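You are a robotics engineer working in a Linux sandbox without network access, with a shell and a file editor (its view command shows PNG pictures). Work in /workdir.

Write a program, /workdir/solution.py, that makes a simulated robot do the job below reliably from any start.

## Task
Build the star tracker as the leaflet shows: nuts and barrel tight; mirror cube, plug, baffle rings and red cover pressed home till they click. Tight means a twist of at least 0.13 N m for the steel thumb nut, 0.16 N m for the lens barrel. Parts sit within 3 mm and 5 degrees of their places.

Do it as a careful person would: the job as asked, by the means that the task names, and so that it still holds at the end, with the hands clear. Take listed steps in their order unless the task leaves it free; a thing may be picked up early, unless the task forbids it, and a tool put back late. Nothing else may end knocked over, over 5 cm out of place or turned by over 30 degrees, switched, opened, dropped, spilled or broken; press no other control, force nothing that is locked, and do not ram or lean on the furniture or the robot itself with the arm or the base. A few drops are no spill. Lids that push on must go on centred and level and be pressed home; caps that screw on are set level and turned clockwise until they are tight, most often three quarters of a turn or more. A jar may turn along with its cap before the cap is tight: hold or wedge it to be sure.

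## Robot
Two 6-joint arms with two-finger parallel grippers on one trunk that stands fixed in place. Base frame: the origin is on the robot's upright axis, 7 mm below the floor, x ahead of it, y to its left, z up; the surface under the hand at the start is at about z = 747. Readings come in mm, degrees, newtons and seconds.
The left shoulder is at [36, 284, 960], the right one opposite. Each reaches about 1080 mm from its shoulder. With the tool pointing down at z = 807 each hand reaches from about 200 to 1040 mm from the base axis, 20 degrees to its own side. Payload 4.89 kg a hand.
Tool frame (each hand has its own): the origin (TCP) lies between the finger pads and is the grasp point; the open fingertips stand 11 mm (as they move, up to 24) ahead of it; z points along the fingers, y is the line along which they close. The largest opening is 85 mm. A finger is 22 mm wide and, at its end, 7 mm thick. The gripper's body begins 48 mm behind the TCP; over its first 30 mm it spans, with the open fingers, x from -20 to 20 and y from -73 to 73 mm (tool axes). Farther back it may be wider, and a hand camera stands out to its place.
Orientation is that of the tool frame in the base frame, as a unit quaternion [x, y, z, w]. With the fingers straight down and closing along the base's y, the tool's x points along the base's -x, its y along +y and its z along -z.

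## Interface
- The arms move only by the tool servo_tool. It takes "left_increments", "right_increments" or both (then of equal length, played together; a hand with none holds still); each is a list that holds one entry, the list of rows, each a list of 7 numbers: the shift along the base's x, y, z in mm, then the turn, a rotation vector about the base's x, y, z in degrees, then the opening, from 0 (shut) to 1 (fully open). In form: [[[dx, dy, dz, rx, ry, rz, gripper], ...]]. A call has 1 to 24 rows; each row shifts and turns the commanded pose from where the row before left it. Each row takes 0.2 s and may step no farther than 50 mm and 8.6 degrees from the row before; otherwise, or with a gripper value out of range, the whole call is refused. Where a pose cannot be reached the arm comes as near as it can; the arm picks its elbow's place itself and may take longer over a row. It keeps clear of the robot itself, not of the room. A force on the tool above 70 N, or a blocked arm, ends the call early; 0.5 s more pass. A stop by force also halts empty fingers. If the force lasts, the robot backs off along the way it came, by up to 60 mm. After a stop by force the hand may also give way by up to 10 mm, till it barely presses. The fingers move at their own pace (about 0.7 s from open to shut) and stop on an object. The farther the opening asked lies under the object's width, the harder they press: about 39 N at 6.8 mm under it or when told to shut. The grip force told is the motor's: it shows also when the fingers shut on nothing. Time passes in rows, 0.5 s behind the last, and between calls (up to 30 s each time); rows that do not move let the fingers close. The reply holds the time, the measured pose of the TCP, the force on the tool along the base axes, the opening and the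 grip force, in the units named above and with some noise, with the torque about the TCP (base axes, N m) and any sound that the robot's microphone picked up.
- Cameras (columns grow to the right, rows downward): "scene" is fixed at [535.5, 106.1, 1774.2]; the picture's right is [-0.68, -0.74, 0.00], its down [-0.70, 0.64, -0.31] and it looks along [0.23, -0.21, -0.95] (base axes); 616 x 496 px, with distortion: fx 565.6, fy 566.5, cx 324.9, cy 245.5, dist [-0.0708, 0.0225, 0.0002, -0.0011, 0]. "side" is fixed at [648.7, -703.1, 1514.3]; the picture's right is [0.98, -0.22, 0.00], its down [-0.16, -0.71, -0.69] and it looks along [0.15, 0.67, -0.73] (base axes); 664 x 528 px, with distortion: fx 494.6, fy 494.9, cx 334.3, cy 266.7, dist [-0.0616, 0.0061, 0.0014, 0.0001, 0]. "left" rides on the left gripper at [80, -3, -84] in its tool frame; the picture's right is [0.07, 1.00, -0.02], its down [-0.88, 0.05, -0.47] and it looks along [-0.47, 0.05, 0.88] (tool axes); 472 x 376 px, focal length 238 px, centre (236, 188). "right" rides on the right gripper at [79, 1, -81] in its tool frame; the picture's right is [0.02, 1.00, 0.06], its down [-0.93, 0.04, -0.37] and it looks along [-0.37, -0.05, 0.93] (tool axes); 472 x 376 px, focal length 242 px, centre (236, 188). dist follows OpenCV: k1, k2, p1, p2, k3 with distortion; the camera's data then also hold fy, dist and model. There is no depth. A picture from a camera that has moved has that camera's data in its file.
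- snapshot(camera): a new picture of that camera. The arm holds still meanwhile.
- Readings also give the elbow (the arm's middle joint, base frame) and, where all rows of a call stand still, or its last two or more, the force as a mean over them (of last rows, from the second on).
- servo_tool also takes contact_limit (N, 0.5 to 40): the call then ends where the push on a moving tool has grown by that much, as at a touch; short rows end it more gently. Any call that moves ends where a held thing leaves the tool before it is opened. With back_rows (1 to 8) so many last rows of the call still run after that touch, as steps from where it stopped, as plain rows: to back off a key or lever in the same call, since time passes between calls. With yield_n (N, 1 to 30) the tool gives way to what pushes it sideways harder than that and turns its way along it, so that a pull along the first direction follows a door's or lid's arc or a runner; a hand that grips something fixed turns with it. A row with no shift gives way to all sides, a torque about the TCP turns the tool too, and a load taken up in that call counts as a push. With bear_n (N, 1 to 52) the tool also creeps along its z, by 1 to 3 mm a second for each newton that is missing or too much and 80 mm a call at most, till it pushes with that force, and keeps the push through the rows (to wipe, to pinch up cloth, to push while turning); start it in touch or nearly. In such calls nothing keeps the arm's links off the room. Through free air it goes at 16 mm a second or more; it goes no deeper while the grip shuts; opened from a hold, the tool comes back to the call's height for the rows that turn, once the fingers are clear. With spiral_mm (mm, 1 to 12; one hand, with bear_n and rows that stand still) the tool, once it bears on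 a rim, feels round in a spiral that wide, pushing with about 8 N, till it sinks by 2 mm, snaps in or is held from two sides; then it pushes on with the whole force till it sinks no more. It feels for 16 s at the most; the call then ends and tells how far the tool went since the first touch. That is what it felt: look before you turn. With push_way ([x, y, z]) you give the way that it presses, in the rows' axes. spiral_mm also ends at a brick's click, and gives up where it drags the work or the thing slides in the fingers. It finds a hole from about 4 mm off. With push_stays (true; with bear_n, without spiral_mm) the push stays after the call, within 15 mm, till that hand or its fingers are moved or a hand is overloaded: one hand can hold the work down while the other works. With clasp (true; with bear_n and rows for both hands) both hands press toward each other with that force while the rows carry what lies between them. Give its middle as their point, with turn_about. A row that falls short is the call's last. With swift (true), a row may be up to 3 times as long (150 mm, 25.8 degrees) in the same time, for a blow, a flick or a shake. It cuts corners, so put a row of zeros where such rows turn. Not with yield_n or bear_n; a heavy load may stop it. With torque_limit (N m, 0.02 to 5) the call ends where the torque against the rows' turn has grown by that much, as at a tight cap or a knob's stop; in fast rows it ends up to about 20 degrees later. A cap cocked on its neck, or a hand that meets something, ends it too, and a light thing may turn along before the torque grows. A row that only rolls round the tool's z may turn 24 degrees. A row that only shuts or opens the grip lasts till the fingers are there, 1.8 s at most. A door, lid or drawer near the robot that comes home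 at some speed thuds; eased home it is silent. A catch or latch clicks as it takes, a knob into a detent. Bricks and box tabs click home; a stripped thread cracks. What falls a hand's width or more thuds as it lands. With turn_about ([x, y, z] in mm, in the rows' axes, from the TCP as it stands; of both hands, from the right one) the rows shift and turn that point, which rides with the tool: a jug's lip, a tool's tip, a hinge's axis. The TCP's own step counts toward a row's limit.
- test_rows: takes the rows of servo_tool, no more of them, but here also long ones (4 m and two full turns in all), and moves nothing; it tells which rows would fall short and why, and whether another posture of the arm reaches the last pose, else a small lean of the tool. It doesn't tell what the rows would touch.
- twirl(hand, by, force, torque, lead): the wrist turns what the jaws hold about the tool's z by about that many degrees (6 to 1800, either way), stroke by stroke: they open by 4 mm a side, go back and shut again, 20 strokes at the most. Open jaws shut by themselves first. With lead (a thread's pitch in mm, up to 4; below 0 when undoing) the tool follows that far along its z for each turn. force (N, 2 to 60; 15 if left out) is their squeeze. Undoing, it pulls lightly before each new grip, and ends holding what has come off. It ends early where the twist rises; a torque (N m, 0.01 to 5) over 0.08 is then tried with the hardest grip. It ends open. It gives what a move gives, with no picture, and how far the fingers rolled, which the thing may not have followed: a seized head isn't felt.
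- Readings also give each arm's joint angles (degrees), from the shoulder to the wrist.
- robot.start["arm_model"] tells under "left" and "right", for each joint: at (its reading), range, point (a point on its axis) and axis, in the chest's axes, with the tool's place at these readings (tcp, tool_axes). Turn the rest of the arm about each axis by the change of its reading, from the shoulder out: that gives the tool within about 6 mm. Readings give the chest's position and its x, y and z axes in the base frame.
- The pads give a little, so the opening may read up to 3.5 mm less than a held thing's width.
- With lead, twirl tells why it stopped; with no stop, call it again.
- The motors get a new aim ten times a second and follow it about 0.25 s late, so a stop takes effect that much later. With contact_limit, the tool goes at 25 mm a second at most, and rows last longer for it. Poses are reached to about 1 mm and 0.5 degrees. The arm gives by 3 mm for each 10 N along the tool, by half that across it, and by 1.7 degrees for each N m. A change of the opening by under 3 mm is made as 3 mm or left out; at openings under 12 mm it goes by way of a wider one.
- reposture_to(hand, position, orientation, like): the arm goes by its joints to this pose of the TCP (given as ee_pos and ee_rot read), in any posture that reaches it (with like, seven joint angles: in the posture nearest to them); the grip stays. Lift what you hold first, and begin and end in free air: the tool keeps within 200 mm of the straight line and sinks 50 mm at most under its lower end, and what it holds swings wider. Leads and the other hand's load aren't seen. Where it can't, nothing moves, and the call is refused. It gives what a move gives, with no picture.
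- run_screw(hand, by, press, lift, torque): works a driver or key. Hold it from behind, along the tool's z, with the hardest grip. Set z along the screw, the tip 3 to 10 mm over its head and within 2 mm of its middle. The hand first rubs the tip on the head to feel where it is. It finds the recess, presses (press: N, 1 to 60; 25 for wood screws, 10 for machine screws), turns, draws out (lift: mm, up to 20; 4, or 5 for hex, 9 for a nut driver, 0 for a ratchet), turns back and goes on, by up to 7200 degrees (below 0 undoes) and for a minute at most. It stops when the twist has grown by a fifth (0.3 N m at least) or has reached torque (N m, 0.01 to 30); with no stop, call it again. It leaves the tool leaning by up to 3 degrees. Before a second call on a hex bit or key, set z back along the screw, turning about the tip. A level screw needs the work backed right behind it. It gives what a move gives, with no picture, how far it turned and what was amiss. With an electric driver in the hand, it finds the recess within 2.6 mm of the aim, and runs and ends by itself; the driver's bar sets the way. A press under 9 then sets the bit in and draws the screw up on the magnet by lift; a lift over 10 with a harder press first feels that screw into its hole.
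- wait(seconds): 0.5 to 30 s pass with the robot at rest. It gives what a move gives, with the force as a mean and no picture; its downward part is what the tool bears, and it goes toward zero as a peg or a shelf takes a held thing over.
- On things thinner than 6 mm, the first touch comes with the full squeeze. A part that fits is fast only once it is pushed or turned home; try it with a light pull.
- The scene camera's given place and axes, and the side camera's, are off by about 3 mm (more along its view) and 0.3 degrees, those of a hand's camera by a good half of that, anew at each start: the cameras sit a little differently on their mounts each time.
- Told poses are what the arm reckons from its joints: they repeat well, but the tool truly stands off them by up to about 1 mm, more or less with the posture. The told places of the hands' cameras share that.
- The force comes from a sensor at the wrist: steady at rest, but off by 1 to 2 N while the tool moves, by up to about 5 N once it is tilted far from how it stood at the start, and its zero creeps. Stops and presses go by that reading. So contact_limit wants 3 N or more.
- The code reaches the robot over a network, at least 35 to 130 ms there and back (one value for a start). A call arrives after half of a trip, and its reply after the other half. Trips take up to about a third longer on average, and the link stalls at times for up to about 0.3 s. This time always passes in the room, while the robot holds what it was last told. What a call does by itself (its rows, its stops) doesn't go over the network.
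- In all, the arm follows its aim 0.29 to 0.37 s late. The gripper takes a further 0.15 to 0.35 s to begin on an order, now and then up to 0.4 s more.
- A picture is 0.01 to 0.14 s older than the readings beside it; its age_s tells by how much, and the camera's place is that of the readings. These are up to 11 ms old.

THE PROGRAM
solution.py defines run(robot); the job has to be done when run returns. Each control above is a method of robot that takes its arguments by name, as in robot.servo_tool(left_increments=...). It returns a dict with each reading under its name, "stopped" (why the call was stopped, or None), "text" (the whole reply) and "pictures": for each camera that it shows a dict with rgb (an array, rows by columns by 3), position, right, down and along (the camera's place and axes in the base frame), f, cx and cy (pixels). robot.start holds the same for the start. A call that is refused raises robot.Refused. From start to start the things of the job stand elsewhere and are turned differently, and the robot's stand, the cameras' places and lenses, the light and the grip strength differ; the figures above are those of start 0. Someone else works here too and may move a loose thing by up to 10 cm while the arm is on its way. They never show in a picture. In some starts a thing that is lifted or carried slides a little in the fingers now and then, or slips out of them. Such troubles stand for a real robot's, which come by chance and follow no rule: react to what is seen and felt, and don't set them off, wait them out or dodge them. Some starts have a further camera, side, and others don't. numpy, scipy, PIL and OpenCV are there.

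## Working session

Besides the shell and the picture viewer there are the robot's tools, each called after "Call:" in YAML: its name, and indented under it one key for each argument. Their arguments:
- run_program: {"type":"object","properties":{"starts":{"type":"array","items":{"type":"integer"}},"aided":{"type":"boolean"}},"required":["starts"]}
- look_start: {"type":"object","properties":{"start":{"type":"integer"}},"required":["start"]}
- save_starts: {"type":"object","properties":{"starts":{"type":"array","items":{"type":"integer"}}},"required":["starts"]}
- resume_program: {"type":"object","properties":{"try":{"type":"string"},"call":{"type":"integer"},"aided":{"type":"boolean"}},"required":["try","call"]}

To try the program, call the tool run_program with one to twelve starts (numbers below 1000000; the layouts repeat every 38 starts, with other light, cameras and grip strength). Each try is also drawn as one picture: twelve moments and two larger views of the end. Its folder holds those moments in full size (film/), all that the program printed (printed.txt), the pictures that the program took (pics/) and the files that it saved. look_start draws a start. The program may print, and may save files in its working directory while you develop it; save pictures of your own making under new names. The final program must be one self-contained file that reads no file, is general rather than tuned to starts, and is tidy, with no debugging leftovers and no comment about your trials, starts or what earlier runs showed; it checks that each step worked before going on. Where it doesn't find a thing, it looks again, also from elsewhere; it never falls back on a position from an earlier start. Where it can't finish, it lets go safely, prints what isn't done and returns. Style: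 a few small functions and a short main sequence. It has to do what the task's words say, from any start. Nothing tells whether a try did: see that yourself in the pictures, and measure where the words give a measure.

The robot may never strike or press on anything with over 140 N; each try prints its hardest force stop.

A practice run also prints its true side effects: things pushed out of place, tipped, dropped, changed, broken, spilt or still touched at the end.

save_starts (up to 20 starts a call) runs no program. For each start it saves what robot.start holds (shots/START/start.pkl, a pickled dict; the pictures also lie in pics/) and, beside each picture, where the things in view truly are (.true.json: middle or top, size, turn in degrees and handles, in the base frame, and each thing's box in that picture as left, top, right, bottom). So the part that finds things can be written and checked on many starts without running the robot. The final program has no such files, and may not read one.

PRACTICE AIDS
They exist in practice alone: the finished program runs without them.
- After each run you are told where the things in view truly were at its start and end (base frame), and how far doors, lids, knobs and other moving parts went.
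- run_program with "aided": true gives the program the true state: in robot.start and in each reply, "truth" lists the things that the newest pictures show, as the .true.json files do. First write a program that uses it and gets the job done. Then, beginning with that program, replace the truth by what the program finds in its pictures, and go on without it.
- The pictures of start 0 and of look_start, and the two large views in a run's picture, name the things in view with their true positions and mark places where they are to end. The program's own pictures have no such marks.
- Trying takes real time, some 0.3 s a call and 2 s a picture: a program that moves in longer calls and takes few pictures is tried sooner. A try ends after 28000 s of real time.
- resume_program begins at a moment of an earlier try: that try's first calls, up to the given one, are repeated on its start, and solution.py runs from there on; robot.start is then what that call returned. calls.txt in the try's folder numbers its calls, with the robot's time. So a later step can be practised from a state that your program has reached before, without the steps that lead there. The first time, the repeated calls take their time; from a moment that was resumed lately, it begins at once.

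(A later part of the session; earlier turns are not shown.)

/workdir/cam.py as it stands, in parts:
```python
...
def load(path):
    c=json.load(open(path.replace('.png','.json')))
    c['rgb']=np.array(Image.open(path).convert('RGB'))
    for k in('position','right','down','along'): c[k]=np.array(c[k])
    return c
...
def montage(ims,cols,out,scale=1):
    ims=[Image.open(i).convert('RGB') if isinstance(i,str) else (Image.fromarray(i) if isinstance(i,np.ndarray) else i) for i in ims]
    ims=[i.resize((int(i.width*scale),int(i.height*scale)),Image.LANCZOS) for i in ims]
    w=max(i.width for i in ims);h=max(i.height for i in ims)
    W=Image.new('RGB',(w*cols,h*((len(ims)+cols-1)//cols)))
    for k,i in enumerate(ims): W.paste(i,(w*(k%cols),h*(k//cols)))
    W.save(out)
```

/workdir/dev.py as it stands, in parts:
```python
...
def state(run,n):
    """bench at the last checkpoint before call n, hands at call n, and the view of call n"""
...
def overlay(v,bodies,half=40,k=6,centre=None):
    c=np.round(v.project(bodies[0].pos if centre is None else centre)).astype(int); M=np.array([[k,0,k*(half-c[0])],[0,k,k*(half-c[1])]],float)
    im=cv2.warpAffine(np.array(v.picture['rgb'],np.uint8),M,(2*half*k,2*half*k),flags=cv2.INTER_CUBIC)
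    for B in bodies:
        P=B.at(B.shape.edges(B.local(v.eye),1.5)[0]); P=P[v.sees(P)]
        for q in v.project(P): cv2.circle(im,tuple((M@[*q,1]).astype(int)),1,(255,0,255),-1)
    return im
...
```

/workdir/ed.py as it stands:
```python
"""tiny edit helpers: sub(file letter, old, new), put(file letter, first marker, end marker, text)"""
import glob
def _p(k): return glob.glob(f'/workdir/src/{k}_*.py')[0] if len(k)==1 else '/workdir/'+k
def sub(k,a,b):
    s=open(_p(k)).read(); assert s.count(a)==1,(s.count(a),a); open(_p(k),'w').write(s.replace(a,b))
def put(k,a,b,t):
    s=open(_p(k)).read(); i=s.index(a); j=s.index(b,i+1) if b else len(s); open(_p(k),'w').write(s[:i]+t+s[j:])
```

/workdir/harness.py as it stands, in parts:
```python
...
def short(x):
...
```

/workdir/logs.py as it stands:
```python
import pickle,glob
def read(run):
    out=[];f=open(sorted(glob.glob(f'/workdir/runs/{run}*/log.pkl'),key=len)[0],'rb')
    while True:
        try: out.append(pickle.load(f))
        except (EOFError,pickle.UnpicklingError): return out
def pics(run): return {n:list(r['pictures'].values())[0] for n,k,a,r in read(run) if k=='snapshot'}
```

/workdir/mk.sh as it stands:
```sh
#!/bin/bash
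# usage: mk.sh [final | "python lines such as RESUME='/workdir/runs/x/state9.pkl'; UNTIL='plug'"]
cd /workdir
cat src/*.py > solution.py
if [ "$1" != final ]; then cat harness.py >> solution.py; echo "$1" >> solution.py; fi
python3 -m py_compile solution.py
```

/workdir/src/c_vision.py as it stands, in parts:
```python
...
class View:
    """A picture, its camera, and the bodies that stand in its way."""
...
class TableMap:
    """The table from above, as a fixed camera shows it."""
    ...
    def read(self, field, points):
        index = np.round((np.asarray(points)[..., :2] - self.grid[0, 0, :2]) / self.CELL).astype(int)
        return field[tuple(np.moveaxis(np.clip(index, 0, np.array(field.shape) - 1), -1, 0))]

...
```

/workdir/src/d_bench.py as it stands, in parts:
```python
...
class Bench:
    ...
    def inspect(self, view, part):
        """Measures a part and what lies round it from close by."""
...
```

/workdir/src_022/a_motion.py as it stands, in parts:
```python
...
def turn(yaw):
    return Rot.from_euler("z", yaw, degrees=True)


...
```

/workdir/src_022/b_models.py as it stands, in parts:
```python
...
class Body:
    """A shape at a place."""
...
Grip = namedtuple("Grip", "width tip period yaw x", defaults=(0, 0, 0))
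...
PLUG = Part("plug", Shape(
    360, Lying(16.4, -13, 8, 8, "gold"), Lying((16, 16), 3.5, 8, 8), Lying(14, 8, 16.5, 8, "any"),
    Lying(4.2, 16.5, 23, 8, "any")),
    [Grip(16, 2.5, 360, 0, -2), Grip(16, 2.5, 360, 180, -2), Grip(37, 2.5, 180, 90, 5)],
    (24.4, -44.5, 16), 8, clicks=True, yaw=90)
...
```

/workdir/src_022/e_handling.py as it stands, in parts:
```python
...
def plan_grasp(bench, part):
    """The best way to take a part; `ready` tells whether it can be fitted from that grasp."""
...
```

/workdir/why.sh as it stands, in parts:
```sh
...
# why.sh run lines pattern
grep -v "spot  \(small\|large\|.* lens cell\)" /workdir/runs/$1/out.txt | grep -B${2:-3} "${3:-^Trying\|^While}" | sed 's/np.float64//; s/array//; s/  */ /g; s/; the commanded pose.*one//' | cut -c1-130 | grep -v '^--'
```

View /workdir/v/b.png

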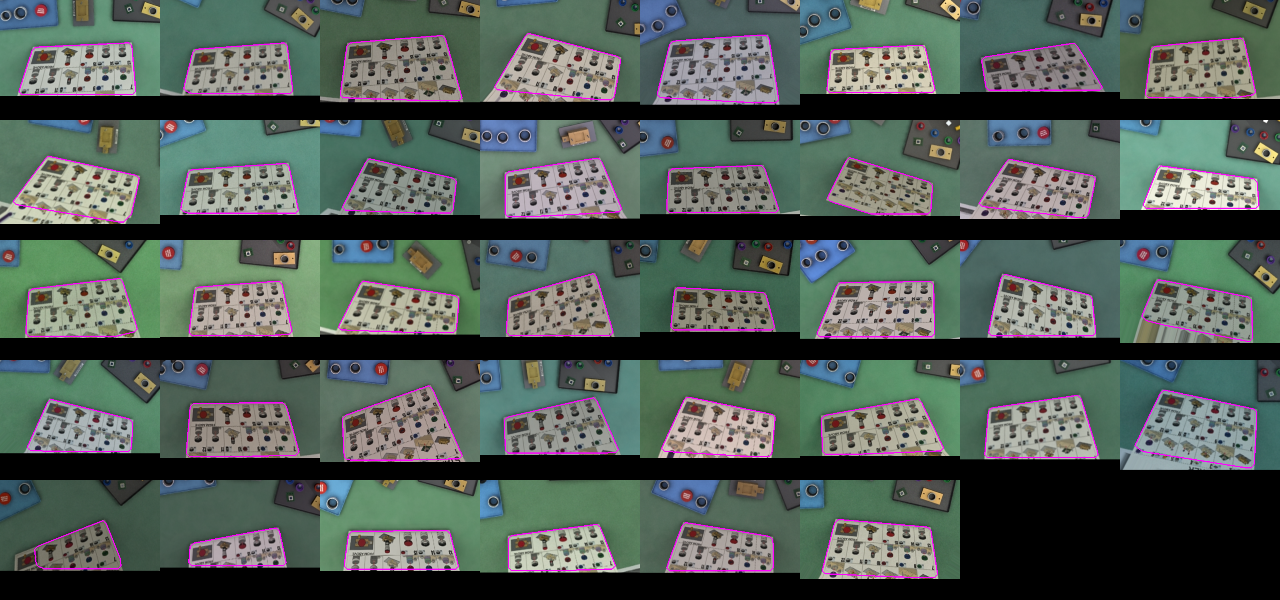

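```bash
cd /workdir && cat > /tmp/t.py <<'EOF'
exec(open('dev.py').read())
import re
_lp=large_patches; LOG=[]
def large_patches(mask,share):
    if share==1.0:
        l,n=ndimage.label(mask); a=np.sort(np.bincount(l.ravel())[1:])[::-1]; LOG.append(list(a[:2])+[0])
    return _lp(mask,share)
P=[pickle.load(open(f,'rb'))['pictures'] for f in sorted(glob.glob('shots/*/start.pkl'))]
P+=[pickle.load(open(f,'rb'))[3]['pictures'] for f in sorted(glob.glob('runs/0[12][0-9]_start[4-6]?/log.pkl'))]
for cam in ('scene','side'):
    LOG=[]
    for p in P:
        if cam in p: TableMap(View(p[cam]),748)
    print(cam,len(LOG),sorted([(round(float(a[1]/a[0]),2),int(a[0])) for a in LOG if len(a)>1])[::-1][:12],min(a[0] for a in LOG))
EOF
python3 /tmp/t.py
```

```text
scene 73 [(0.25, 18260), (0.19, 30969), (0.18, 33931), (0.17, 33180), (0.16, 42413), (0.16, 31808), (0.16, 30919), (0.14, 40774), (0.13, 37126), (0.13, 34488), (0.13, 32671), (0.12, 35380)] 18260
side 73 [(0.91, 7125), (0.35, 36743), (0.22, 49301), (0.22, 49301), (0.22, 49301), (0.14, 10595), (0.13, 37754), (0.12, 36078), (0.12, 35385), (0.12, 6881), (0.11, 36385), (0.1, 8557)] 6881
```

```bash
cd /workdir && for s in 46 49; do grep -A14 "===== mirror cube" runs/022_start$s/out.txt | sed 's/np.float64//; s/array//; s/  */ /g' | cut -c1-130; done; grep -A16 "===== plug" runs/022_start52/out.txt | sed 's/np.float64//; s/array//; s/  */ /g' | cut -c1-130;  grep -B7 -A4 "missed the smallest" runs/022_start42/out.txt | sed 's/np.float64//; s/array//; s/  */ /g' | cut -c1-130; grep MIXED runs/022_start{46,52}/out.txt
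```

```text
[319 740s] ===== mirror cube 14:46:43 cpu 74
[319 740s] plan_grasp mirror cube -> left c1.4 [915.2 110.2 769.5] [ 0. 0. -27.] o12 True 
[321 743s] spot mirror cube [915.2 110.2 736.6] 15 -> 0.59 [910. 116.5 736.6]/50.6 
[321 743s] plan_grasp mirror cube -> left c0.5 [910. 116.5 769.5] [ 0. 0. -39.4] o12 True 
Trying again: the fingers met something beside the mirror cube
[335 768s] examine mirror cube [910. 116.5 736.6] -> 0.89 [813.5 154.8 736.6]/68.9 
[338 780s] survey -> {'detector board': '', 'lens mount': '', 'far thumb nut': '', 'near thumb nut': '', 'plug': '', 'mirror cube'
[338 780s] plan_grasp mirror cube -> left c2.2 [813.5 154.8 769.5] [ 0. 0. -21.1] o12 True 
[340 786s] spot mirror cube [813.5 154.8 736.6] 15 -> 0.96 [813.4 154.7 736.6]/67.6 
[340 786s] plan_grasp mirror cube -> left c0.1 [813.4 154.7 769.5] [ 0. 0. -22.4] o12 True 
[344 792s] seize mirror cube [813.4 154.7 736.6]/67.6 left c0.1 [813.4 154.7 769.5] [ 0. 0. -22.4] o12 True -> l[813.8 154.9 769.3
[347 797s] best check_load [785.7 -78.9 791.4]/88.8/L1 d [-0. -0. -0.5] [ 0. 1.1 -0. ] sup 0.96
[347 797s] best check_load [785.7 -78.9 791.2]/88.8/L2 d [-0. -0. -0.6] [ 0. 1.4 -0. ] sup 0.96
[350 801s] line_up l[786.9 -82.2 802.7]w16.6 [-0. -0. -1.] -> [786.5 -81.3 792.7] 
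[352 804s] press l[787. -81.5 794. ]w16.6 8 -> [-0.1 0.6 2.9] [-0.05, -0.02, 0.01]
[321 734s] ===== mirror cube 14:47:07 cpu 92
[321 734s] plan_grasp mirror cube -> left c0.6 [787.8 294.8 773.7] [ 0. 0. -27.] o12 True 
[323 737s] spot mirror cube [787.8 294.8 740.8] 15 -> 0.61 [789.5 297.3 740.8]/6.1 
[323 737s] plan_grasp mirror cube -> left c0.2 [789.5 297.3 773.7] [0. 0. 6.1] o12 True 
Trying again: the fingers met something beside the mirror cube
[337 761s] examine mirror cube [789.5 297.3 740.8] -> 0.76 [705.8 259.9 740.8]/65.8 
[337 761s] plan_grasp mirror cube -> left c3.8 [705.8 259.9 773.7] [ 0. 0. -24.2] o12 True 
[339 771s] spot mirror cube [705.8 259.9 740.8] 15 -> 0.89 [705.7 260.1 740.8]/66.6 
[339 771s] plan_grasp mirror cube -> left c3.3 [705.7 260.1 773.7] [ 0. 0. -23.4] o12 True 
[343 776s] seize mirror cube [705.7 260.1 740.8]/66.6 left c3.3 [705.7 260.1 773.7] [ 0. 0. -23.4] o12 True -> l[705.8 260.2 773.2
[346 781s] best check_load [808.5 -3.8 796.8]/77.4 d [-0. 0. 1.2] [-0.1 -0.3 0. ] sup 0.76
[346 781s] best check_load [808.5 -3.8 796.6]/77.4 d [-0. 0. 1.] [-0. 0.1 0. ] sup 0.72
[349 784s] line_up l[808.5 -12.4 807.5]w16.8 [-0. -0. -1.] -> [808.7 -12. 796.8] 
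[351 788s] press l[808.4 -12.1 802.3]w16.8 8 -> [-2.3 1.8 8.2] [-0.12, 0.02, -0.03]
[352 804s] press l[807.1 -10.2 797.8]w16.8 20 {'spiral_mm': 3} -> [-6.2 -0.2 9. ] [-0.15, 0.19, -0.04]
[364 861s] ===== plug 14:46:55 cpu 140
[364 861s] plan_grasp plug -> left c21.9 [722.8 253.6 766.6] [-11. -4.8 -66.4] o6 False 
[366 866s] spot plug [723.2 252.6 738.5] 15 -> 0.66 [722.5 251.5 738.5]/-62.2 
[366 866s] plan_grasp plug -> left c22.2 [721.7 253.2 764.9] [ 0. 0. -62.2] o6 True 
Trying again: the fingers met something beside the plug
[381 892s] examine plug [722.5 251.5 738.5] -> 0.72 [722.3 251.6 738.5]/-63.0 
[381 892s] plan_grasp plug -> left c27.3 [734.1 252.4 765. ] [-19.1 37.4 27. ] o6 False 
[384 919s] spot plug [722.3 251.6 738.5] 15 -> 0.79 [722.7 252.6 738.5]/-62.6 
[384 919s] plan_grasp plug -> left c29.5 [734.5 253.4 765. ] [-19.3 37.3 27.4] o6 False 
Trying again: the fingers missed the plug
[399 945s] examine plug [722.7 252.6 738.5] -> 0.66 [720.6 247.5 738.5]/-72.6 
[399 945s] plan_grasp plug -> left c36.9 [711.6 239.8 765. ] [ 12.6 -40.1 -162.6] o6 False 
[401 969s] spot plug [720.6 247.5 738.5] 15 -> 0.76 [720.1 247.5 738.5]/-72.1 
[401 969s] plan_grasp plug -> left c31.2 [711.2 239.7 765. ] [ 12.9 -40. -162.1] o6 False 
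Trying again: the fingers missed the plug
[417 1000s] examine plug [720.1 247.5 738.5] -> 0.60 [725.2 245. 738.5]/-61.0 
[417 1000s] plan_grasp plug -> left c21.8 [728.4 241.4 765.5] [ 5.8 -10.5 -151. ] o6 False 
[524 1144s] spot smallest baffle ring [ 926.4 -223.2 736.5] 15 -> 0.46 [ 923.8 -228. 736.5]/0.0 
[524 1144s] spot small baffle ring [ 926.4 -223.2 736.5] 15 -> 0.45 [ 920.1 -225.7 736.5]/-0.0 
[524 1144s] spot large baffle ring [ 926.4 -223.2 736.5] 15 -> 0.55 [ 920.5 -224. 736.5]/0.0 
[524 1144s] spot largest baffle ring [ 926.4 -223.2 736.5] 15 -> 0.86 [ 926.2 -222.6 736.5]/0.0 
Trying again: the largest baffle ring was taken for the smallest baffle ring
[535 1164s] examine smallest baffle ring [ 784.5 -303.6 736.5] -> 0.63 [ 780.7 -302.4 740.7]/-1.7/L12 
[535 1164s] plan_grasp smallest baffle ring -> right c14.5 [ 779.5 -308.8 770.9] [ 11.9 -2.2 -104.8] o12 False 
Trying again: the fingers missed the smallest baffle ring
[552 1207s] examine smallest baffle ring [ 780.7 -302.4 740.7] -> 0.50 [ 778.3 -306.3 738.3]/-0.2/L6 
[562 1240s] examine smallest baffle ring [ 778.8 -302.4 736.5] -> 0.49 [ 778.9 -302.2 737.9]/0.2/L7 
[571 1270s] examine smallest baffle ring [ 937.5 -300.6 736.5] -> 0.73 [ 939.3 -301.2 736.5]/-0.0 
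[573 1288s] survey -> {'detector board': '', 'lens mount': '', 'far thumb nut': '', 'near thumb nut': '', 'plug': '', 'mirror cube
runs/022_start46/out.txt:[10 41s] MIXED green lens cell red lens cell mirror cube
runs/022_start46/out.txt:[10 41s] MIXED large baffle ring largest baffle ring smallest baffle ring
runs/022_start52/out.txt:[11 42s] MIXED detector board green lens cell red lens cell
runs/022_start52/out.txt:[11 42s] MIXED large baffle ring largest baffle ring smallest baffle ring
```

```bash
cd /workdir; grep -A30 "===== plug" runs/022_start52/out.txt | tail -14 | sed 's/np.float64//; s/array//; s/  */ /g' | cut -c1-150; cat > /tmp/t.py <<'EOF'
exec(open('dev.py').read())
ims=[]
for n in (366,384,401):
    b,h,v=state('022_start52',n); B=Body(PLUG.shape,[722.5,251.5,738.5],turn(-62.2),b.scale)
    ims.append(overlay(v,[B]+b.trays,half=60,k=3))
montage(ims,3,'v/b.png',1)
EOF
python3 /tmp/t.py; ls -d runs/*start14 runs/*start52; grep -h "^Trying" runs/01[0-9]_start14/out.txt | head
```

```text
[419 1023s] spot plug [725.2 245. 738.5] 15 -> 0.72 [724.6 245.4 738.5]/-60.4 
[419 1023s] plan_grasp plug -> left c22.4 [727.9 241.9 765.5] [ 5.9 -10.4 -150.4] o6 False 
[423 1029s] seize plug [724.6 245.4 738.5]/-60.4 left c22.4 [727.9 241.9 765.5] [ 5.9 -10.4 -150.4] o6 False -> l[728.4 242.2 765.8]w37.2 
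[428 1036s] set_down l[746.2 231. 796.2]w49.6 [742.8 234. 738.5] 300 -> 
[428 1036s] plan_grasp plug -> left c0.9 [741.9 235.6 764.9] [ 0. 0. -60.] o12 True 
[430 1041s] spot plug [742.8 234. 738.5] 15 -> 0.74 [743.3 234.7 738.5]/-59.9 
[430 1041s] plan_grasp plug -> left c0.4 [742.3 236.4 764.9] [ 0. 0. -59.9] o12 True 
[434 1047s] seize plug [743.3 234.7 738.5]/-59.9 left c0.4 [742.3 236.4 764.9] [ 0. 0. -59.9] o12 True -> l[742.8 236.8 764.7]w14.9 
[437 1051s] best check_load [698.9 -30.1 761.9]/-89.8/L1 d [-0.1 -0. 0.3] [ 0.8 -0. -0.1] sup 0.80
[437 1051s] best check_load [698.8 -30.1 761.7]/-89.8/L1 d [-0.2 -0. 0.1] [ 1.2 -0. -0.1] sup 0.84
[440 1054s] line_up l[700.1 -35.8 774.9]w14.9 [-0. -1. 0.] -> [699.7 -47.4 775.5] 
[444 1066s] press l[700.4 -41.2 775.6]w14.9 8 [-0. -1. 0.] [ 0.2 -0. -0.1] -> [-1.2 8. 2.3] [0.04, 0.09, -0.03]
[445 1068s] press l[700.5 -45.8 775.8]w14.9 16 [-0. -1. 0.] [-0.2 0. 0.4] -> [-3. 12.1 3. ] [0.17, 0.1, -0.07]
Trying again: the plug is not home
runs/013_start14
runs/014_start14
runs/022_start52
Trying again: the far thumb nut slid in the fingers
Trying again: the fingers met something beside the plug
Trying again: the fingers met something beside the plug
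Trying again: the mirror cube slid in the fingers
Trying again: the small baffle ring slid in the fingers
```

View /workdir/v/b.png

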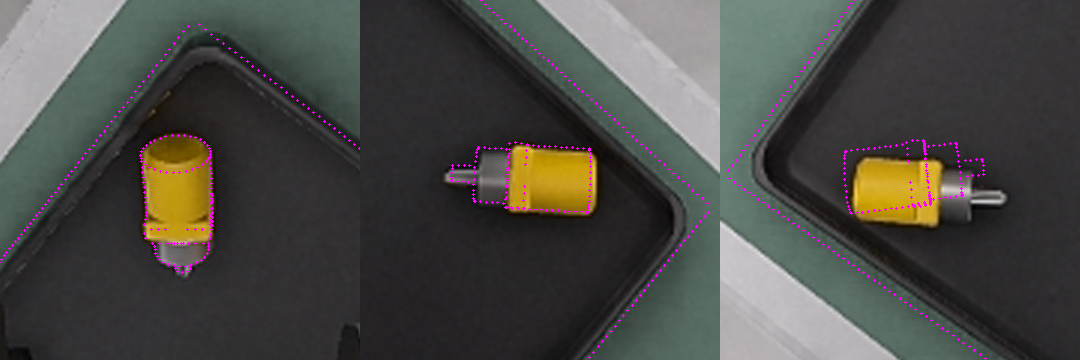

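```bash
cd /workdir && cat > /tmp/e.py <<'EOF'
from ed import *
sub('b','Grip(16, 2.5, 360, 180, -2), Grip(37','Grip(16, 2.5, 360, 180, -2), Grip(16, 2.5, 180, 0, 11), Grip(37')
EOF
PYTHONPATH=. python3 /tmp/e.py; cat > /tmp/t.py <<'EOF'
exec(open('dev.py').read())
b,h,v=state('022_start52',366); b.inspect(v,PLUG); print(short(plan_grasp(b,PLUG)))
EOF
python3 /tmp/t.py; ./mk.sh ""; rm -rf src_023; cp -r src src_023
```

```text
left c17.3 [727.4 242.4 764.9] [  0.    0.  -62.2] o6 False
```

Call:
run_program:
  starts: [114,115,116,117,118,119,120,121,122,123,124,128]

```text
start 114: the program ran to its end; ended at 920 s after 482 calls; force stops 1, the hardest at 75 N; side effects: none; picture: runs/023_start114/film.png
truly, at the start (base frame, mm): tracker housing middle [873.0, -48.0, 778.0], turned 2.0 degrees; detector board middle [875.0, 157.0, 758.0], turned -159.0 degrees; lens mount middle [881.0, 260.0, 761.0], turned -109.0 degrees; purple lens cell middle [796.0, 279.0, 759.0], turned 7.0 degrees; green lens cell middle [820.0, 186.0, 759.0], turned -91.0 degrees; blue lens cell middle [790.0, 110.0, 759.0], turned -172.0 degrees; red lens cell middle [837.0, 322.0, 759.0], turned -151.0 degrees; steel thumb nut middle [743.0, 111.0, 760.0], turned -76.0 degrees; steel thumb nut middle [735.0, 177.0, 760.0], turned 23.0 degrees; lens barrel middle [770.0, -237.0, 780.0], turned -139.0 degrees; smallest baffle ring middle [901.0, -386.0, 762.0], turned 124.0 degrees; small baffle ring middle [773.0, -338.0, 762.0], turned 128.0 degrees; large baffle ring middle [806.0, -403.0, 762.0], turned -160.0 degrees; largest baffle ring middle [890.0, -322.0, 762.0], turned -169.0 degrees; baffle cover middle [880.0, -233.0, 759.0], turned -96.0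 degrees; mirror cube middle [746.0, 246.0, 760.0], turned 170.0 degrees
truly, at the end (base frame, mm): tracker housing middle [736.0, -31.0, 778.0], turned 172.0 degrees; detector board middle [736.0, -31.0, 787.0], turned 172.0 degrees; lens mount middle [736.0, -31.0, 794.0], turned -8.0 degrees; purple lens cell middle [736.0, -31.0, 806.0], turned 0.0 degrees; green lens cell middle [736.0, -31.0, 817.0], turned -100.0 degrees; blue lens cell middle [736.0, -31.0, 827.0], turned -89.0 degrees; red lens cell middle [737.0, -31.0, 837.0], turned -159.0 degrees; steel thumb nut middle [701.0, -26.0, 805.0], turned -159.0 degrees; steel thumb nut middle [771.0, -36.0, 805.0], turned -74.0 degrees; lens barrel middle [736.0, -31.0, 825.0], turned 172.0 degrees; smallest baffle ring middle [736.0, -31.0, 859.0], turned 72.0 degrees; small baffle ring middle [736.0, -31.0, 874.0], turned 120.0 degrees; large baffle ring middle [736.0, -31.0, 889.0], turned -152.0 degrees; largest baffle ring middle [736.0, -31.0, 904.0], turned -176.0 degrees; baffle cover middle [736.0, -31.0, 917.0], turned -103.0 degrees; mirror cube middle [799.0, -40.0, 784.0], turned 172.0 degrees
The star tracker is built. |

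start 115: the program ran to its end; ended at 1019 s after 539 calls; force stops 0; side effects: none; picture: runs/023_start115/film.png
truly, at the start (base frame, mm): tracker housing middle [711.0, 7.0, 780.0], turned -58.0 degrees; detector board middle [879.0, 141.0, 760.0], turned 67.0 degrees; lens mount middle [922.0, 232.0, 763.0], turned -132.0 degrees; purple lens cell middle [835.0, 267.0, 761.0], turned -152.0 degrees; green lens cell middle [885.0, 291.0, 761.0], turned 102.0 degrees; blue lens cell middle [823.0, 221.0, 761.0], turned -93.0 degrees; red lens cell middle [792.0, 163.0, 761.0], turned 136.0 degrees; steel thumb nut middle [741.0, 181.0, 762.0], turned -172.0 degrees; steel thumb nut middle [741.0, 218.0, 762.0], turned 130.0 degrees; lens barrel middle [701.0, -219.0, 783.0], turned 23.0 degrees; smallest baffle ring middle [655.0, -263.0, 764.0], turned 2.0 degrees; small baffle ring middle [752.0, -402.0, 764.0], turned -124.0 degrees; large baffle ring middle [747.0, -320.0, 764.0], turned -156.0 degrees; largest baffle ring middle [776.0, -240.0, 764.0], turned -131.0 degrees; baffle cover middle [599.0, -358.0, 761.0], turned 3.0 degrees; mirror cube middle [764.0, 280.0, 762.0], turned -176.0 degrees
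truly, at the end (base frame, mm): tracker housing middle [752.0, -6.0, 780.0], turned -180.0 degrees; detector board middle [752.0, -6.0, 789.0], turned 0.0 degrees; lens mount middle [751.0, -6.0, 797.0], turned 0.0 degrees; purple lens cell middle [752.0, -6.0, 809.0], turned 174.0 degrees; green lens cell middle [752.0, -6.0, 819.0], turned 102.0 degrees; blue lens cell middle [752.0, -6.0, 830.0], turned -93.0 degrees; red lens cell middle [752.0, -6.0, 840.0], turned 137.0 degrees; steel thumb nut middle [715.0, -6.0, 808.0], turned 81.0 degrees; steel thumb nut middle [788.0, -6.0, 808.0], turned 6.0 degrees; lens barrel middle [751.0, -6.0, 829.0], turned -92.0 degrees; smallest baffle ring middle [751.0, -6.0, 863.0], turned 33.0 degrees; small baffle ring middle [751.0, -6.0, 878.0], turned -125.0 degrees; large baffle ring middle [751.0, -6.0, 894.0], turned -156.0 degrees; largest baffle ring middle [751.0, -6.0, 909.0], turned -162.0 degrees; baffle cover middle [751.0, -6.0, 922.0], turned 2.0 degrees; mirror cube middle [817.0, -6.0, 786.0], turned -180.0 degrees
near thumb nut is not where it seemed to be | The star tracker is built. |

start 116: the program ran to its end; ended at 974 s after 489 calls; force stops 0; side effects: none; picture: runs/023_start116/film.png
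truly, at the start (base frame, mm): tracker housing middle [772.0, -188.0, 768.0], turned -94.0 degrees; detector board middle [830.0, 13.0, 746.0], turned -153.0 degrees; lens mount middle [860.0, 132.0, 749.0], turned -105.0 degrees; purple lens cell middle [788.0, 189.0, 747.0], turned 107.0 degrees; green lens cell middle [766.0, 136.0, 747.0], turned -102.0 degrees; blue lens cell middle [762.0, 82.0, 747.0], turned -86.0 degrees; red lens cell middle [734.0, -6.0, 747.0], turned 109.0 degrees; steel thumb nut middle [678.0, -19.0, 749.0], turned -55.0 degrees; steel thumb nut middle [655.0, 77.0, 749.0], turned -135.0 degrees; lens barrel middle [723.0, -353.0, 770.0], turned 97.0 degrees; smallest baffle ring middle [700.0, -433.0, 750.0], turned 153.0 degrees; small baffle ring middle [777.0, -570.0, 750.0], turned -171.0 degrees; large baffle ring middle [815.0, -396.0, 750.0], turned 37.0 degrees; largest baffle ring middle [808.0, -463.0, 750.0], turned -71.0 degrees; baffle cover middle [666.0, -552.0, 747.0], turned 57.0 degrees; mirror cube middle [659.0, 131.0, 748.0], turned -106.0 degrees
truly, at the end (base frame, mm): tracker housing middle [698.0, -120.0, 768.0], turned 178.0 degrees; detector board middle [698.0, -120.0, 777.0], turned 178.0 degrees; lens mount middle [699.0, -120.0, 785.0], turned 177.0 degrees; purple lens cell middle [699.0, -121.0, 798.0], turned 59.0 degrees; green lens cell middle [699.0, -121.0, 809.0], turned -60.0 degrees; blue lens cell middle [698.0, -121.0, 819.0], turned -74.0 degrees; red lens cell middle [698.0, -121.0, 830.0], turned -178.0 degrees; steel thumb nut middle [661.0, -119.0, 796.0], turned -22.0 degrees; steel thumb nut middle [736.0, -122.0, 796.0], turned -101.0 degrees; lens barrel middle [699.0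, -120.0, 818.0], turned -151.0 degrees; smallest baffle ring middle [699.0, -120.0, 854.0], turned 149.0 degrees; small baffle ring middle [699.0, -120.0, 869.0], turned -100.0 degrees; large baffle ring middle [699.0, -120.0, 885.0], turned -10.0 degrees; largest baffle ring middle [699.0, -120.0, 901.0], turned -58.0 degrees; baffle cover middle [699.0, -120.0, 914.0], turned -7.0 degrees; mirror cube middle [765.0, -123.0, 774.0], turned -93.0 degrees
The star tracker is built. |

start 117: the program ran to its end; ended at 1014 s after 514 calls; force stops 0; side effects: none; picture: runs/023_start117/film.png
truly, at the start (base frame, mm): tracker housing middle [654.0, -80.0, 765.0], turned -112.0 degrees; detector board middle [925.0, 93.0, 745.0], turned -139.0 degrees; lens mount middle [948.0, 200.0, 748.0], turned 90.0 degrees; purple lens cell middle [864.0, 224.0, 746.0], turned -123.0 degrees; green lens cell middle [852.0, 158.0, 746.0], turned -79.0 degrees; blue lens cell middle [828.0, 102.0, 746.0], turned -176.0 degrees; red lens cell middle [868.0, 277.0, 746.0], turned 130.0 degrees; steel thumb nut middle [798.0, 205.0, 748.0], turned -75.0 degrees; steel thumb nut middle [764.0, 168.0, 748.0], turned -20.0 degrees; lens barrel middle [655.0, -233.0, 767.0], turned -54.0 degrees; smallest baffle ring middle [797.0, -423.0, 749.0], turned -93.0 degrees; small baffle ring middle [753.0, -236.0, 749.0], turned -172.0 degrees; large baffle ring middle [777.0, -348.0, 749.0], turned 63.0 degrees; largest baffle ring middle [633.0, -338.0, 749.0], turned -23.0 degrees; baffle cover middle [684.0, -426.0, 746.0], turned 25.0 degrees; mirror cube middle [782.0, 78.0, 747.0], turned 76.0 degrees
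truly, at the end (base frame, mm): tracker housing middle [745.0, -37.0, 765.0], turned 178.0 degrees; detector board middle [745.0, -37.0, 773.0], turned 178.0 degrees; lens mount middle [745.0, -36.0, 781.0], turned 178.0 degrees; purple lens cell middle [745.0, -36.0, 793.0], turned -124.0 degrees; green lens cell middle [745.0, -36.0, 803.0], turned -80.0 degrees; blue lens cell middle [745.0, -36.0, 813.0], turned -177.0 degrees; red lens cell middle [745.0, -37.0, 823.0], turned 84.0 degrees; steel thumb nut middle [710.0, -36.0, 791.0], turned -104.0 degrees; steel thumb nut middle [780.0, -38.0, 791.0], turned -50.0 degrees; lens barrel middle [745.0, -36.0, 812.0], turned 144.0 degrees; smallest baffle ring middle [745.0, -36.0, 845.0], turned -99.0 degrees; small baffle ring middle [745.0, -36.0, 860.0], turned -115.0 degrees; large baffle ring middle [745.0, -36.0, 875.0], turned 58.0 degrees; largest baffle ring middle [745.0, -36.0, 890.0], turned -26.0 degrees; baffle cover middle [745.0, -36.0, 902.0], turned 38.0 degrees; mirror cube middle [808.0, -38.0, 771.0], turned 178.0 degrees
large baffle ring did not go in | The star tracker is built. |

start 118: the program ran to its end; ended at 896 s after 479 calls; force stops 0; side effects: none; picture: runs/023_start118/film.png
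truly, at the start (base frame, mm): tracker housing middle [763.0, 72.0, 762.0], turned 156.0 degrees; detector board middle [815.0, 235.0, 742.0], turned 91.0 degrees; lens mount middle [815.0, 375.0, 744.0], turned 57.0 degrees; purple lens cell middle [730.0, 215.0, 743.0], turned -97.0 degrees; green lens cell middle [718.0, 343.0, 743.0], turned 152.0 degrees; blue lens cell middle [712.0, 287.0, 743.0], turned 148.0 degrees; red lens cell middle [724.0, 417.0, 743.0], turned -150.0 degrees; steel thumb nut middle [651.0, 203.0, 744.0], turned 173.0 degrees; steel thumb nut middle [648.0, 263.0, 744.0], turned 111.0 degrees; lens barrel middle [759.0, -231.0, 764.0], turned -84.0 degrees; smallest baffle ring middle [939.0, -301.0, 745.0], turned 154.0 degrees; small baffle ring middle [780.0, -304.0, 745.0], turned -25.0 degrees; large baffle ring middle [859.0, -162.0, 745.0], turned 30.0 degrees; largest baffle ring middle [926.0, -222.0, 745.0], turned 71.0 degrees; baffle cover middle [819.0, -380.0, 743.0], turned -76.0 degrees; mirror cube middle [681.0, 324.0, 743.0], turned 13.0 degrees
truly, at the end (base frame, mm): tracker housing middle [759.0, -6.0, 762.0], turned 165.0 degrees; detector board middle [759.0, -6.0, 770.0], turned -15.0 degrees; lens mount middle [759.0, -5.0, 777.0], turned 165.0 degrees; purple lens cell middle [759.0, -6.0, 789.0], turned -35.0 degrees; green lens cell middle [759.0, -6.0, 800.0], turned 137.0 degrees; blue lens cell middle [759.0, -6.0, 810.0], turned 133.0 degrees; red lens cell middle [759.0, -6.0, 820.0], turned 105.0 degrees; steel thumb nut middle [793.0, -15.0, 788.0], turned 123.0 degrees; steel thumb nut middle [725.0, 3.0, 788.0], turned 60.0 degrees; lens barrel middle [759.0, -5.0, 808.0], turned -130.0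 degrees; smallest baffle ring middle [759.0, -5.0, 842.0], turned 138.0 degrees; small baffle ring middle [759.0, -5.0, 857.0], turned -24.0 degrees; large baffle ring middle [759.0, -5.0, 872.0], turned 60.0 degrees; largest baffle ring middle [759.0, -5.0, 886.0], turned 57.0 degrees; baffle cover middle [759.0, -5.0, 899.0], turned -46.0 degrees; mirror cube middle [820.0, -22.0, 767.0], turned -15.0 degrees
The star tracker is built. |

start 119: the program ran to its end; ended at 1039 s after 526 calls; force stops 0; side effects: none; picture: runs/023_start119/film.png
truly, at the start (base frame, mm): tracker housing middle [841.0, 15.0, 770.0], turned 73.0 degrees; detector board middle [846.0, 215.0, 749.0], turned 0.0 degrees; lens mount middle [882.0, 377.0, 751.0], turned -131.0 degrees; purple lens cell middle [739.0, 233.0, 750.0], turned -94.0 degrees; green lens cell middle [775.0, 380.0, 750.0], turned 151.0 degrees; blue lens cell middle [744.0, 307.0, 750.0], turned 121.0 degrees; red lens cell middle [797.0, 429.0, 750.0], turned 111.0 degrees; steel thumb nut middle [647.0, 273.0, 751.0], turned 81.0 degrees; steel thumb nut middle [669.0, 328.0, 751.0], turned -127.0 degrees; lens barrel middle [805.0, -174.0, 772.0], turned 23.0 degrees; smallest baffle ring middle [803.0, -281.0, 752.0], turned -97.0 degrees; small baffle ring middle [981.0, -288.0, 752.0], turned 134.0 degrees; large baffle ring middle [903.0, -143.0, 752.0], turned 163.0 degrees; largest baffle ring middle [931.0, -235.0, 752.0], turned -87.0 degrees; baffle cover middle [855.0, -339.0, 750.0], turned -20.0 degrees; mirror cube middle [704.0, 368.0, 751.0], turned -160.0 degrees
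truly, at the end (base frame, mm): tracker housing middle [761.0, -16.0, 770.0], turned 179.0 degrees; detector board middle [761.0, -16.0, 779.0], turned -1.0 degrees; lens mount middle [760.0, -16.0, 787.0], turned 179.0 degrees; purple lens cell middle [760.0, -16.0, 800.0], turned -170.0 degrees; green lens cell middle [761.0, -16.0, 810.0], turned 136.0 degrees; blue lens cell middle [761.0, -16.0, 821.0], turned 121.0 degrees; red lens cell middle [761.0, -16.0, 832.0], turned 65.0 degrees; steel thumb nut middle [723.0, -15.0, 798.0], turned -32.0 degrees; steel thumb nut middle [798.0, -16.0, 798.0], turned 107.0 degrees; lens barrel middle [760.0, -16.0, 820.0], turned -38.0 degrees; smallest baffle ring middle [760.0, -16.0, 855.0], turned -98.0 degrees; small baffle ring middle [760.0, -16.0, 871.0], turned 132.0 degrees; large baffle ring middle [760.0, -16.0, 887.0], turned 164.0 degrees; largest baffle ring middle [760.0, -16.0, 903.0], turned -88.0 degrees; baffle cover middle [760.0, -16.0, 915.0], turned 24.0 degrees; mirror cube middle [828.0, -16.0, 776.0], turned -90.0 degrees
plug is not where it seemed to be | The star tracker is built. |

start 120: the program ran to its end; ended at 992 s after 504 calls; force stops 0; side effects: none; picture: runs/023_start120/film.png
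truly, at the start (base frame, mm): tracker housing middle [790.0, 41.0, 779.0], turned 90.0 degrees; detector board middle [931.0, 204.0, 758.0], turned 22.0 degrees; lens mount middle [948.0, 334.0, 761.0], turned -95.0 degrees; purple lens cell middle [827.0, 230.0, 759.0], turned -29.0 degrees; green lens cell middle [865.0, 277.0, 759.0], turned -166.0 degrees; blue lens cell middle [871.0, 390.0, 759.0], turned 82.0 degrees; red lens cell middle [889.0, 329.0, 759.0], turned 8.0 degrees; steel thumb nut middle [742.0, 241.0, 760.0], turned 121.0 degrees; steel thumb nut middle [762.0, 279.0, 760.0], turned -1.0 degrees; lens barrel middle [724.0, -184.0, 781.0], turned -88.0 degrees; smallest baffle ring middle [709.0, -279.0, 762.0], turned -118.0 degrees; small baffle ring middle [849.0, -365.0, 762.0], turned 23.0 degrees; large baffle ring middle [691.0, -339.0, 762.0], turned -148.0 degrees; largest baffle ring middle [889.0, -190.0, 762.0], turned -28.0 degrees; baffle cover middle [849.0, -271.0, 759.0], turned -175.0 degrees; mirror cube middle [805.0, 346.0, 760.0], turned -114.0 degrees
truly, at the end (base frame, mm): tracker housing middle [762.0, -24.0, 779.0], turned -165.0 degrees; detector board middle [761.0, -24.0, 788.0], turned 15.0 degrees; lens mount middle [761.0, -24.0, 795.0], turned -165.0 degrees; purple lens cell middle [762.0, -24.0, 808.0], turned -15.0 degrees; green lens cell middle [762.0, -24.0, 819.0], turned 178.0 degrees; blue lens cell middle [762.0, -24.0, 829.0], turned 67.0 degrees; red lens cell middle [762.0, -24.0, 840.0], turned 8.0 degrees; steel thumb nut middle [726.0, -34.0, 807.0], turned -28.0 degrees; steel thumb nut middle [798.0, -15.0, 807.0], turned -163.0 degrees; lens barrel middle [761.0, -24.0, 828.0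], turned 135.0 degrees; smallest baffle ring middle [761.0, -24.0, 864.0], turned -135.0 degrees; small baffle ring middle [761.0, -24.0, 880.0], turned 38.0 degrees; large baffle ring middle [761.0, -24.0, 896.0], turned -180.0 degrees; largest baffle ring middle [761.0, -24.0, 911.0], turned -73.0 degrees; baffle cover middle [761.0, -24.0, 924.0], turned -160.0 degrees; mirror cube middle [826.0, -7.0, 785.0], turned -75.0 degrees
fingers met something beside the lens mount | The star tracker is built. |

start 121: the program ran to its end; ended at 1014 s after 504 calls; force stops 0; side effects: none; picture: runs/023_start121/film.png
truly, at the start (base frame, mm): tracker housing middle [689.0, 162.0, 775.0], turned 5.0 degrees; detector board middle [820.0, 305.0, 753.0], turned -68.0 degrees; lens mount middle [869.0, 432.0, 756.0], turned -111.0 degrees; purple lens cell middle [773.0, 393.0, 754.0], turned -35.0 degrees; green lens cell middle [741.0, 333.0, 754.0], turned -111.0 degrees; blue lens cell middle [813.0, 504.0, 754.0], turned -169.0 degrees; red lens cell middle [790.0, 451.0, 754.0], turned -34.0 degrees; steel thumb nut middle [689.0, 320.0, 756.0], turned -106.0 degrees; steel thumb nut middle [690.0, 417.0, 756.0], turned 143.0 degrees; lens barrel middle [775.0, -95.0, 776.0], turned 9.0 degrees; smallest baffle ring middle [885.0, -275.0, 757.0], turned -142.0 degrees; small baffle ring middle [770.0, -194.0, 757.0], turned 39.0 degrees; large baffle ring middle [918.0, -102.0, 757.0], turned 169.0 degrees; largest baffle ring middle [771.0, -262.0, 757.0], turned -39.0 degrees; baffle cover middle [895.0, -208.0, 754.0], turned 114.0 degrees; mirror cube middle [746.0, 441.0, 755.0], turned 8.0 degrees
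truly, at the end (base frame, mm): tracker housing middle [728.0, 26.0, 775.0], turned 177.0 degrees; detector board middle [728.0, 26.0, 783.0], turned -3.0 degrees; lens mount middle [728.0, 25.0, 791.0], turned 176.0 degrees; purple lens cell middle [728.0, 26.0, 803.0], turned -39.0 degrees; green lens cell middle [728.0, 25.0, 814.0], turned -115.0 degrees; blue lens cell middle [728.0, 25.0, 825.0], turned 156.0 degrees; red lens cell middle [728.0, 25.0, 835.0], turned -38.0 degrees; steel thumb nut middle [691.0, 28.0, 802.0], turned -77.0 degrees; steel thumb nut middle [764.0, 24.0, 802.0], turned -167.0 degrees; lens barrel middle [728.0, 25.0, 823.0], turned -161.0 degrees; smallest baffle ring middle [728.0, 25.0, 858.0], turned -145.0 degrees; small baffle ring middle [728.0, 25.0, 873.0], turned 82.0 degrees; large baffle ring middle [728.0, 25.0, 889.0], turned 91.0 degrees; largest baffle ring middle [728.0, 25.0, 904.0], turned -42.0 degrees; baffle cover middle [728.0, 25.0, 917.0], turned 111.0 degrees; mirror cube middle [793.0, 22.0, 781.0], turned -3.0 degrees
The star tracker is built. |

start 122: the program ran to its end; ended at 1208 s after 575 calls; force stops 0; side effects: none; picture: runs/023_start122/film.png
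truly, at the start (base frame, mm): tracker housing middle [884.0, -253.0, 762.0], turned 175.0 degrees; detector board middle [983.0, 24.0, 742.0], turned -151.0 degrees; lens mount middle [988.0, 202.0, 745.0], turned 68.0 degrees; purple lens cell middle [919.0, 165.0, 743.0], turned 14.0 degrees; green lens cell middle [916.0, 113.0, 743.0], turned 20.0 degrees; blue lens cell middle [895.0, 49.0, 743.0], turned -95.0 degrees; red lens cell middle [901.0, 215.0, 743.0], turned 89.0 degrees; steel thumb nut middle [826.0, 58.0, 745.0], turned 94.0 degrees; steel thumb nut middle [806.0, 100.0, 745.0], turned 147.0 degrees; lens barrel middle [671.0, -329.0, 765.0], turned -2.0 degrees; smallest baffle ring middle [779.0, -543.0, 746.0], turned 99.0 degrees; small baffle ring middle [644.0, -452.0, 746.0], turned 57.0 degrees; large baffle ring middle [765.0, -450.0, 746.0], turned 111.0 degrees; largest baffle ring middle [651.0, -552.0, 746.0], turned 8.0 degrees; baffle cover middle [807.0, -357.0, 743.0], turned -69.0 degrees; mirror cube middle [814.0, 155.0, 744.0], turned 68.0 degrees
truly, at the end (base frame, mm): tracker housing middle [729.0, -83.0, 762.0], turned 175.0 degrees; detector board middle [730.0, -83.0, 771.0], turned 175.0 degrees; lens mount middle [730.0, -83.0, 778.0], turned -5.0 degrees; purple lens cell middle [730.0, -83.0, 790.0], turned 52.0 degrees; green lens cell middle [730.0, -83.0, 800.0], turned 15.0 degrees; blue lens cell middle [730.0, -83.0, 811.0], turned 72.0 degrees; red lens cell middle [730.0, -83.0, 821.0], turned 85.0 degrees; steel thumb nut middle [694.0, -80.0, 789.0], turned -139.0 degrees; steel thumb nut middle [764.0, -86.0, 789.0], turned -104.0 degrees; lens barrel middle [730.0, -83.0, 809.0], turned 124.0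 degrees; smallest baffle ring middle [730.0, -83.0, 843.0], turned 124.0 degrees; small baffle ring middle [730.0, -83.0, 858.0], turned 68.0 degrees; large baffle ring middle [730.0, -83.0, 873.0], turned 121.0 degrees; largest baffle ring middle [730.0, -83.0, 888.0], turned 92.0 degrees; baffle cover middle [730.0, -83.0, 900.0], turned -134.0 degrees; mirror cube middle [792.0, -88.0, 768.0], turned 85.0 degrees
left  row 9 (left hand): the held thing left the tool | The star tracker is built. |

start 123: the program ran to its end; ended at 942 s after 497 calls; force stops 0; side effects: none; picture: runs/023_start123/film.png
truly, at the start (base frame, mm): tracker housing middle [717.0, 23.0, 781.0], turned -114.0 degrees; detector board middle [874.0, 206.0, 760.0], turned 48.0 degrees; lens mount middle [846.0, 373.0, 763.0], turned -92.0 degrees; purple lens cell middle [805.0, 193.0, 761.0], turned 31.0 degrees; green lens cell middle [738.0, 402.0, 761.0], turned 135.0 degrees; blue lens cell middle [761.0, 301.0, 761.0], turned 100.0 degrees; red lens cell middle [781.0, 241.0, 761.0], turned -122.0 degrees; steel thumb nut middle [695.0, 194.0, 762.0], turned 173.0 degrees; steel thumb nut middle [686.0, 226.0, 762.0], turned 164.0 degrees; lens barrel middle [717.0, -202.0, 783.0], turned 84.0 degrees; smallest baffle ring middle [780.0, -273.0, 764.0], turned 27.0 degrees; small baffle ring middle [904.0, -300.0, 764.0], turned -61.0 degrees; large baffle ring middle [825.0, -162.0, 764.0], turned 87.0 degrees; largest baffle ring middle [790.0, -352.0, 764.0], turned -45.0 degrees; baffle cover middle [869.0, -245.0, 761.0], turned -121.0 degrees; mirror cube middle [688.0, 325.0, 762.0], turned 119.0 degrees
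truly, at the end (base frame, mm): tracker housing middle [761.0, -27.0, 781.0], turned -166.0 degrees; detector board middle [761.0, -26.0, 790.0], turned 14.0 degrees; lens mount middle [762.0, -27.0, 798.0], turned -166.0 degrees; purple lens cell middle [762.0, -27.0, 810.0], turned 105.0 degrees; green lens cell middle [762.0, -27.0, 821.0], turned -137.0 degrees; blue lens cell middle [762.0, -27.0, 832.0], turned 114.0 degrees; red lens cell middle [761.0, -26.0, 842.0], turned -108.0 degrees; steel thumb nut middle [726.0, -36.0, 809.0], turned 74.0 degrees; steel thumb nut middle [797.0, -18.0, 809.0], turned 95.0 degrees; lens barrel middle [762.0, -27.0, 830.0], turned 159.0 degrees; smallest baffle ring middle [762.0, -27.0, 865.0], turned 40.0 degrees; small baffle ring middle [762.0, -27.0, 881.0], turned -33.0 degrees; large baffle ring middle [762.0, -27.0, 897.0], turned 131.0 degrees; largest baffle ring middle [762.0, -27.0, 912.0], turned -33.0 degrees; baffle cover middle [762.0, -27.0, 925.0], turned -123.0 degrees; mirror cube middle [826.0, -10.0, 787.0], turned -165.0 degrees
The star tracker is built. |

start 124: the program ran to its end; ended at 1001 s after 515 calls; force stops 0; side effects: none; picture: runs/023_start124/film.png
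truly, at the start (base frame, mm): tracker housing middle [868.0, -265.0, 782.0], turned -157.0 degrees; detector board middle [849.0, -73.0, 760.0], turned -109.0 degrees; lens mount middle [906.0, 79.0, 763.0], turned -104.0 degrees; purple lens cell middle [819.0, 63.0, 761.0], turned -31.0 degrees; green lens cell middle [792.0, -58.0, 761.0], turned 152.0 degrees; blue lens cell middle [813.0, 5.0, 761.0], turned 84.0 degrees; red lens cell middle [835.0, 144.0, 761.0], turned 172.0 degrees; steel thumb nut middle [699.0, -12.0, 763.0], turned 32.0 degrees; steel thumb nut middle [739.0, 116.0, 763.0], turned -147.0 degrees; lens barrel middle [713.0, -430.0, 784.0], turned -75.0 degrees; smallest baffle ring middle [828.0, -625.0, 764.0], turned -37.0 degrees; small baffle ring middle [833.0, -488.0, 764.0], turned -100.0 degrees; large baffle ring middle [703.0, -527.0, 764.0], turned 51.0 degrees; largest baffle ring middle [694.0, -606.0, 764.0], turned -117.0 degrees; baffle cover middle [821.0, -552.0, 761.0], turned 151.0 degrees; mirror cube middle [728.0, 58.0, 762.0], turned -92.0 degrees
truly, at the end (base frame, mm): tracker housing middle [707.0, -145.0, 782.0], turned 163.0 degrees; detector board middle [707.0, -145.0, 791.0], turned 163.0 degrees; lens mount middle [707.0, -145.0, 798.0], turned 162.0 degrees; purple lens cell middle [707.0, -145.0, 811.0], turned -64.0 degrees; green lens cell middle [707.0, -145.0, 822.0], turned -149.0 degrees; blue lens cell middle [707.0, -145.0, 832.0], turned 52.0 degrees; red lens cell middle [707.0, -145.0, 843.0], turned 155.0 degrees; steel thumb nut middle [672.0, -134.0, 810.0], turned 97.0 degrees; steel thumb nut middle [742.0, -155.0, 810.0], turned -77.0 degrees; lens barrel middle [707.0, -145.0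, 831.0], turned 48.0 degrees; smallest baffle ring middle [707.0, -145.0, 866.0], turned -39.0 degrees; small baffle ring middle [707.0, -145.0, 881.0], turned -57.0 degrees; large baffle ring middle [707.0, -145.0, 897.0], turned 49.0 degrees; largest baffle ring middle [707.0, -145.0, 913.0], turned -104.0 degrees; baffle cover middle [707.0, -145.0, 925.0], turned 149.0 degrees; mirror cube middle [770.0, -164.0, 788.0], turned -107.0 degrees
fingers missed the green lens cell | The star tracker is built. |

start 128: the program ran to its end; ended at 1058 s after 531 calls; force stops 0; side effects: none; picture: runs/023_start128/film.png
truly, at the start (base frame, mm): tracker housing middle [729.0, -84.0, 766.0], turned -13.0 degrees; detector board middle [862.0, -5.0, 745.0], turned 178.0 degrees; lens mount middle [890.0, 159.0, 748.0], turned 170.0 degrees; purple lens cell middle [782.0, 11.0, 746.0], turned -70.0 degrees; green lens cell middle [788.0, 151.0, 746.0], turned 119.0 degrees; blue lens cell middle [790.0, 79.0, 746.0], turned 104.0 degrees; red lens cell middle [817.0, 230.0, 746.0], turned -30.0 degrees; steel thumb nut middle [684.0, 28.0, 747.0], turned -161.0 degrees; steel thumb nut middle [718.0, 112.0, 747.0], turned 72.0 degrees; lens barrel middle [754.0, -272.0, 768.0], turned 156.0 degrees; smallest baffle ring middle [738.0, -358.0, 749.0], turned -81.0 degrees; small baffle ring middle [896.0, -440.0, 749.0], turned 127.0 degrees; large baffle ring middle [882.0, -328.0, 749.0], turned 17.0 degrees; largest baffle ring middle [751.0, -436.0, 749.0], turned -125.0 degrees; baffle cover middle [881.0, -239.0, 746.0], turned -69.0 degrees; mirror cube middle [705.0, 163.0, 747.0], turned -58.0 degrees
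truly, at the end (base frame, mm): tracker housing middle [716.0, -85.0, 766.0], turned 160.0 degrees; detector board middle [717.0, -85.0, 774.0], turned 160.0 degrees; lens mount middle [716.0, -86.0, 782.0], turned 160.0 degrees; purple lens cell middle [716.0, -86.0, 794.0], turned -1.0 degrees; green lens cell middle [717.0, -86.0, 804.0], turned 113.0 degrees; blue lens cell middle [717.0, -85.0, 815.0], turned 99.0 degrees; red lens cell middle [717.0, -85.0, 825.0], turned 25.0 degrees; steel thumb nut middle [750.0, -98.0, 792.0], turned -112.0 degrees; steel thumb nut middle [683.0, -73.0, 792.0], turned 123.0 degrees; lens barrel middle [716.0, -86.0, 813.0], turned -47.0 degrees; smallest baffle ring middle [716.0, -86.0, 847.0], turned -102.0 degrees; small baffle ring middle [716.0, -86.0, 862.0], turned 121.0 degrees; large baffle ring middle [716.0, -86.0, 877.0], turned 13.0 degrees; largest baffle ring middle [716.0, -86.0, 892.0], turned -126.0 degrees; baffle cover middle [716.0, -86.0, 905.0], turned -106.0 degrees; mirror cube middle [776.0, -107.0, 771.0], turned -20.0 degrees
detector board is not where it seemed to be | red cover sits askew in the fingers | The star tracker is built. |
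```

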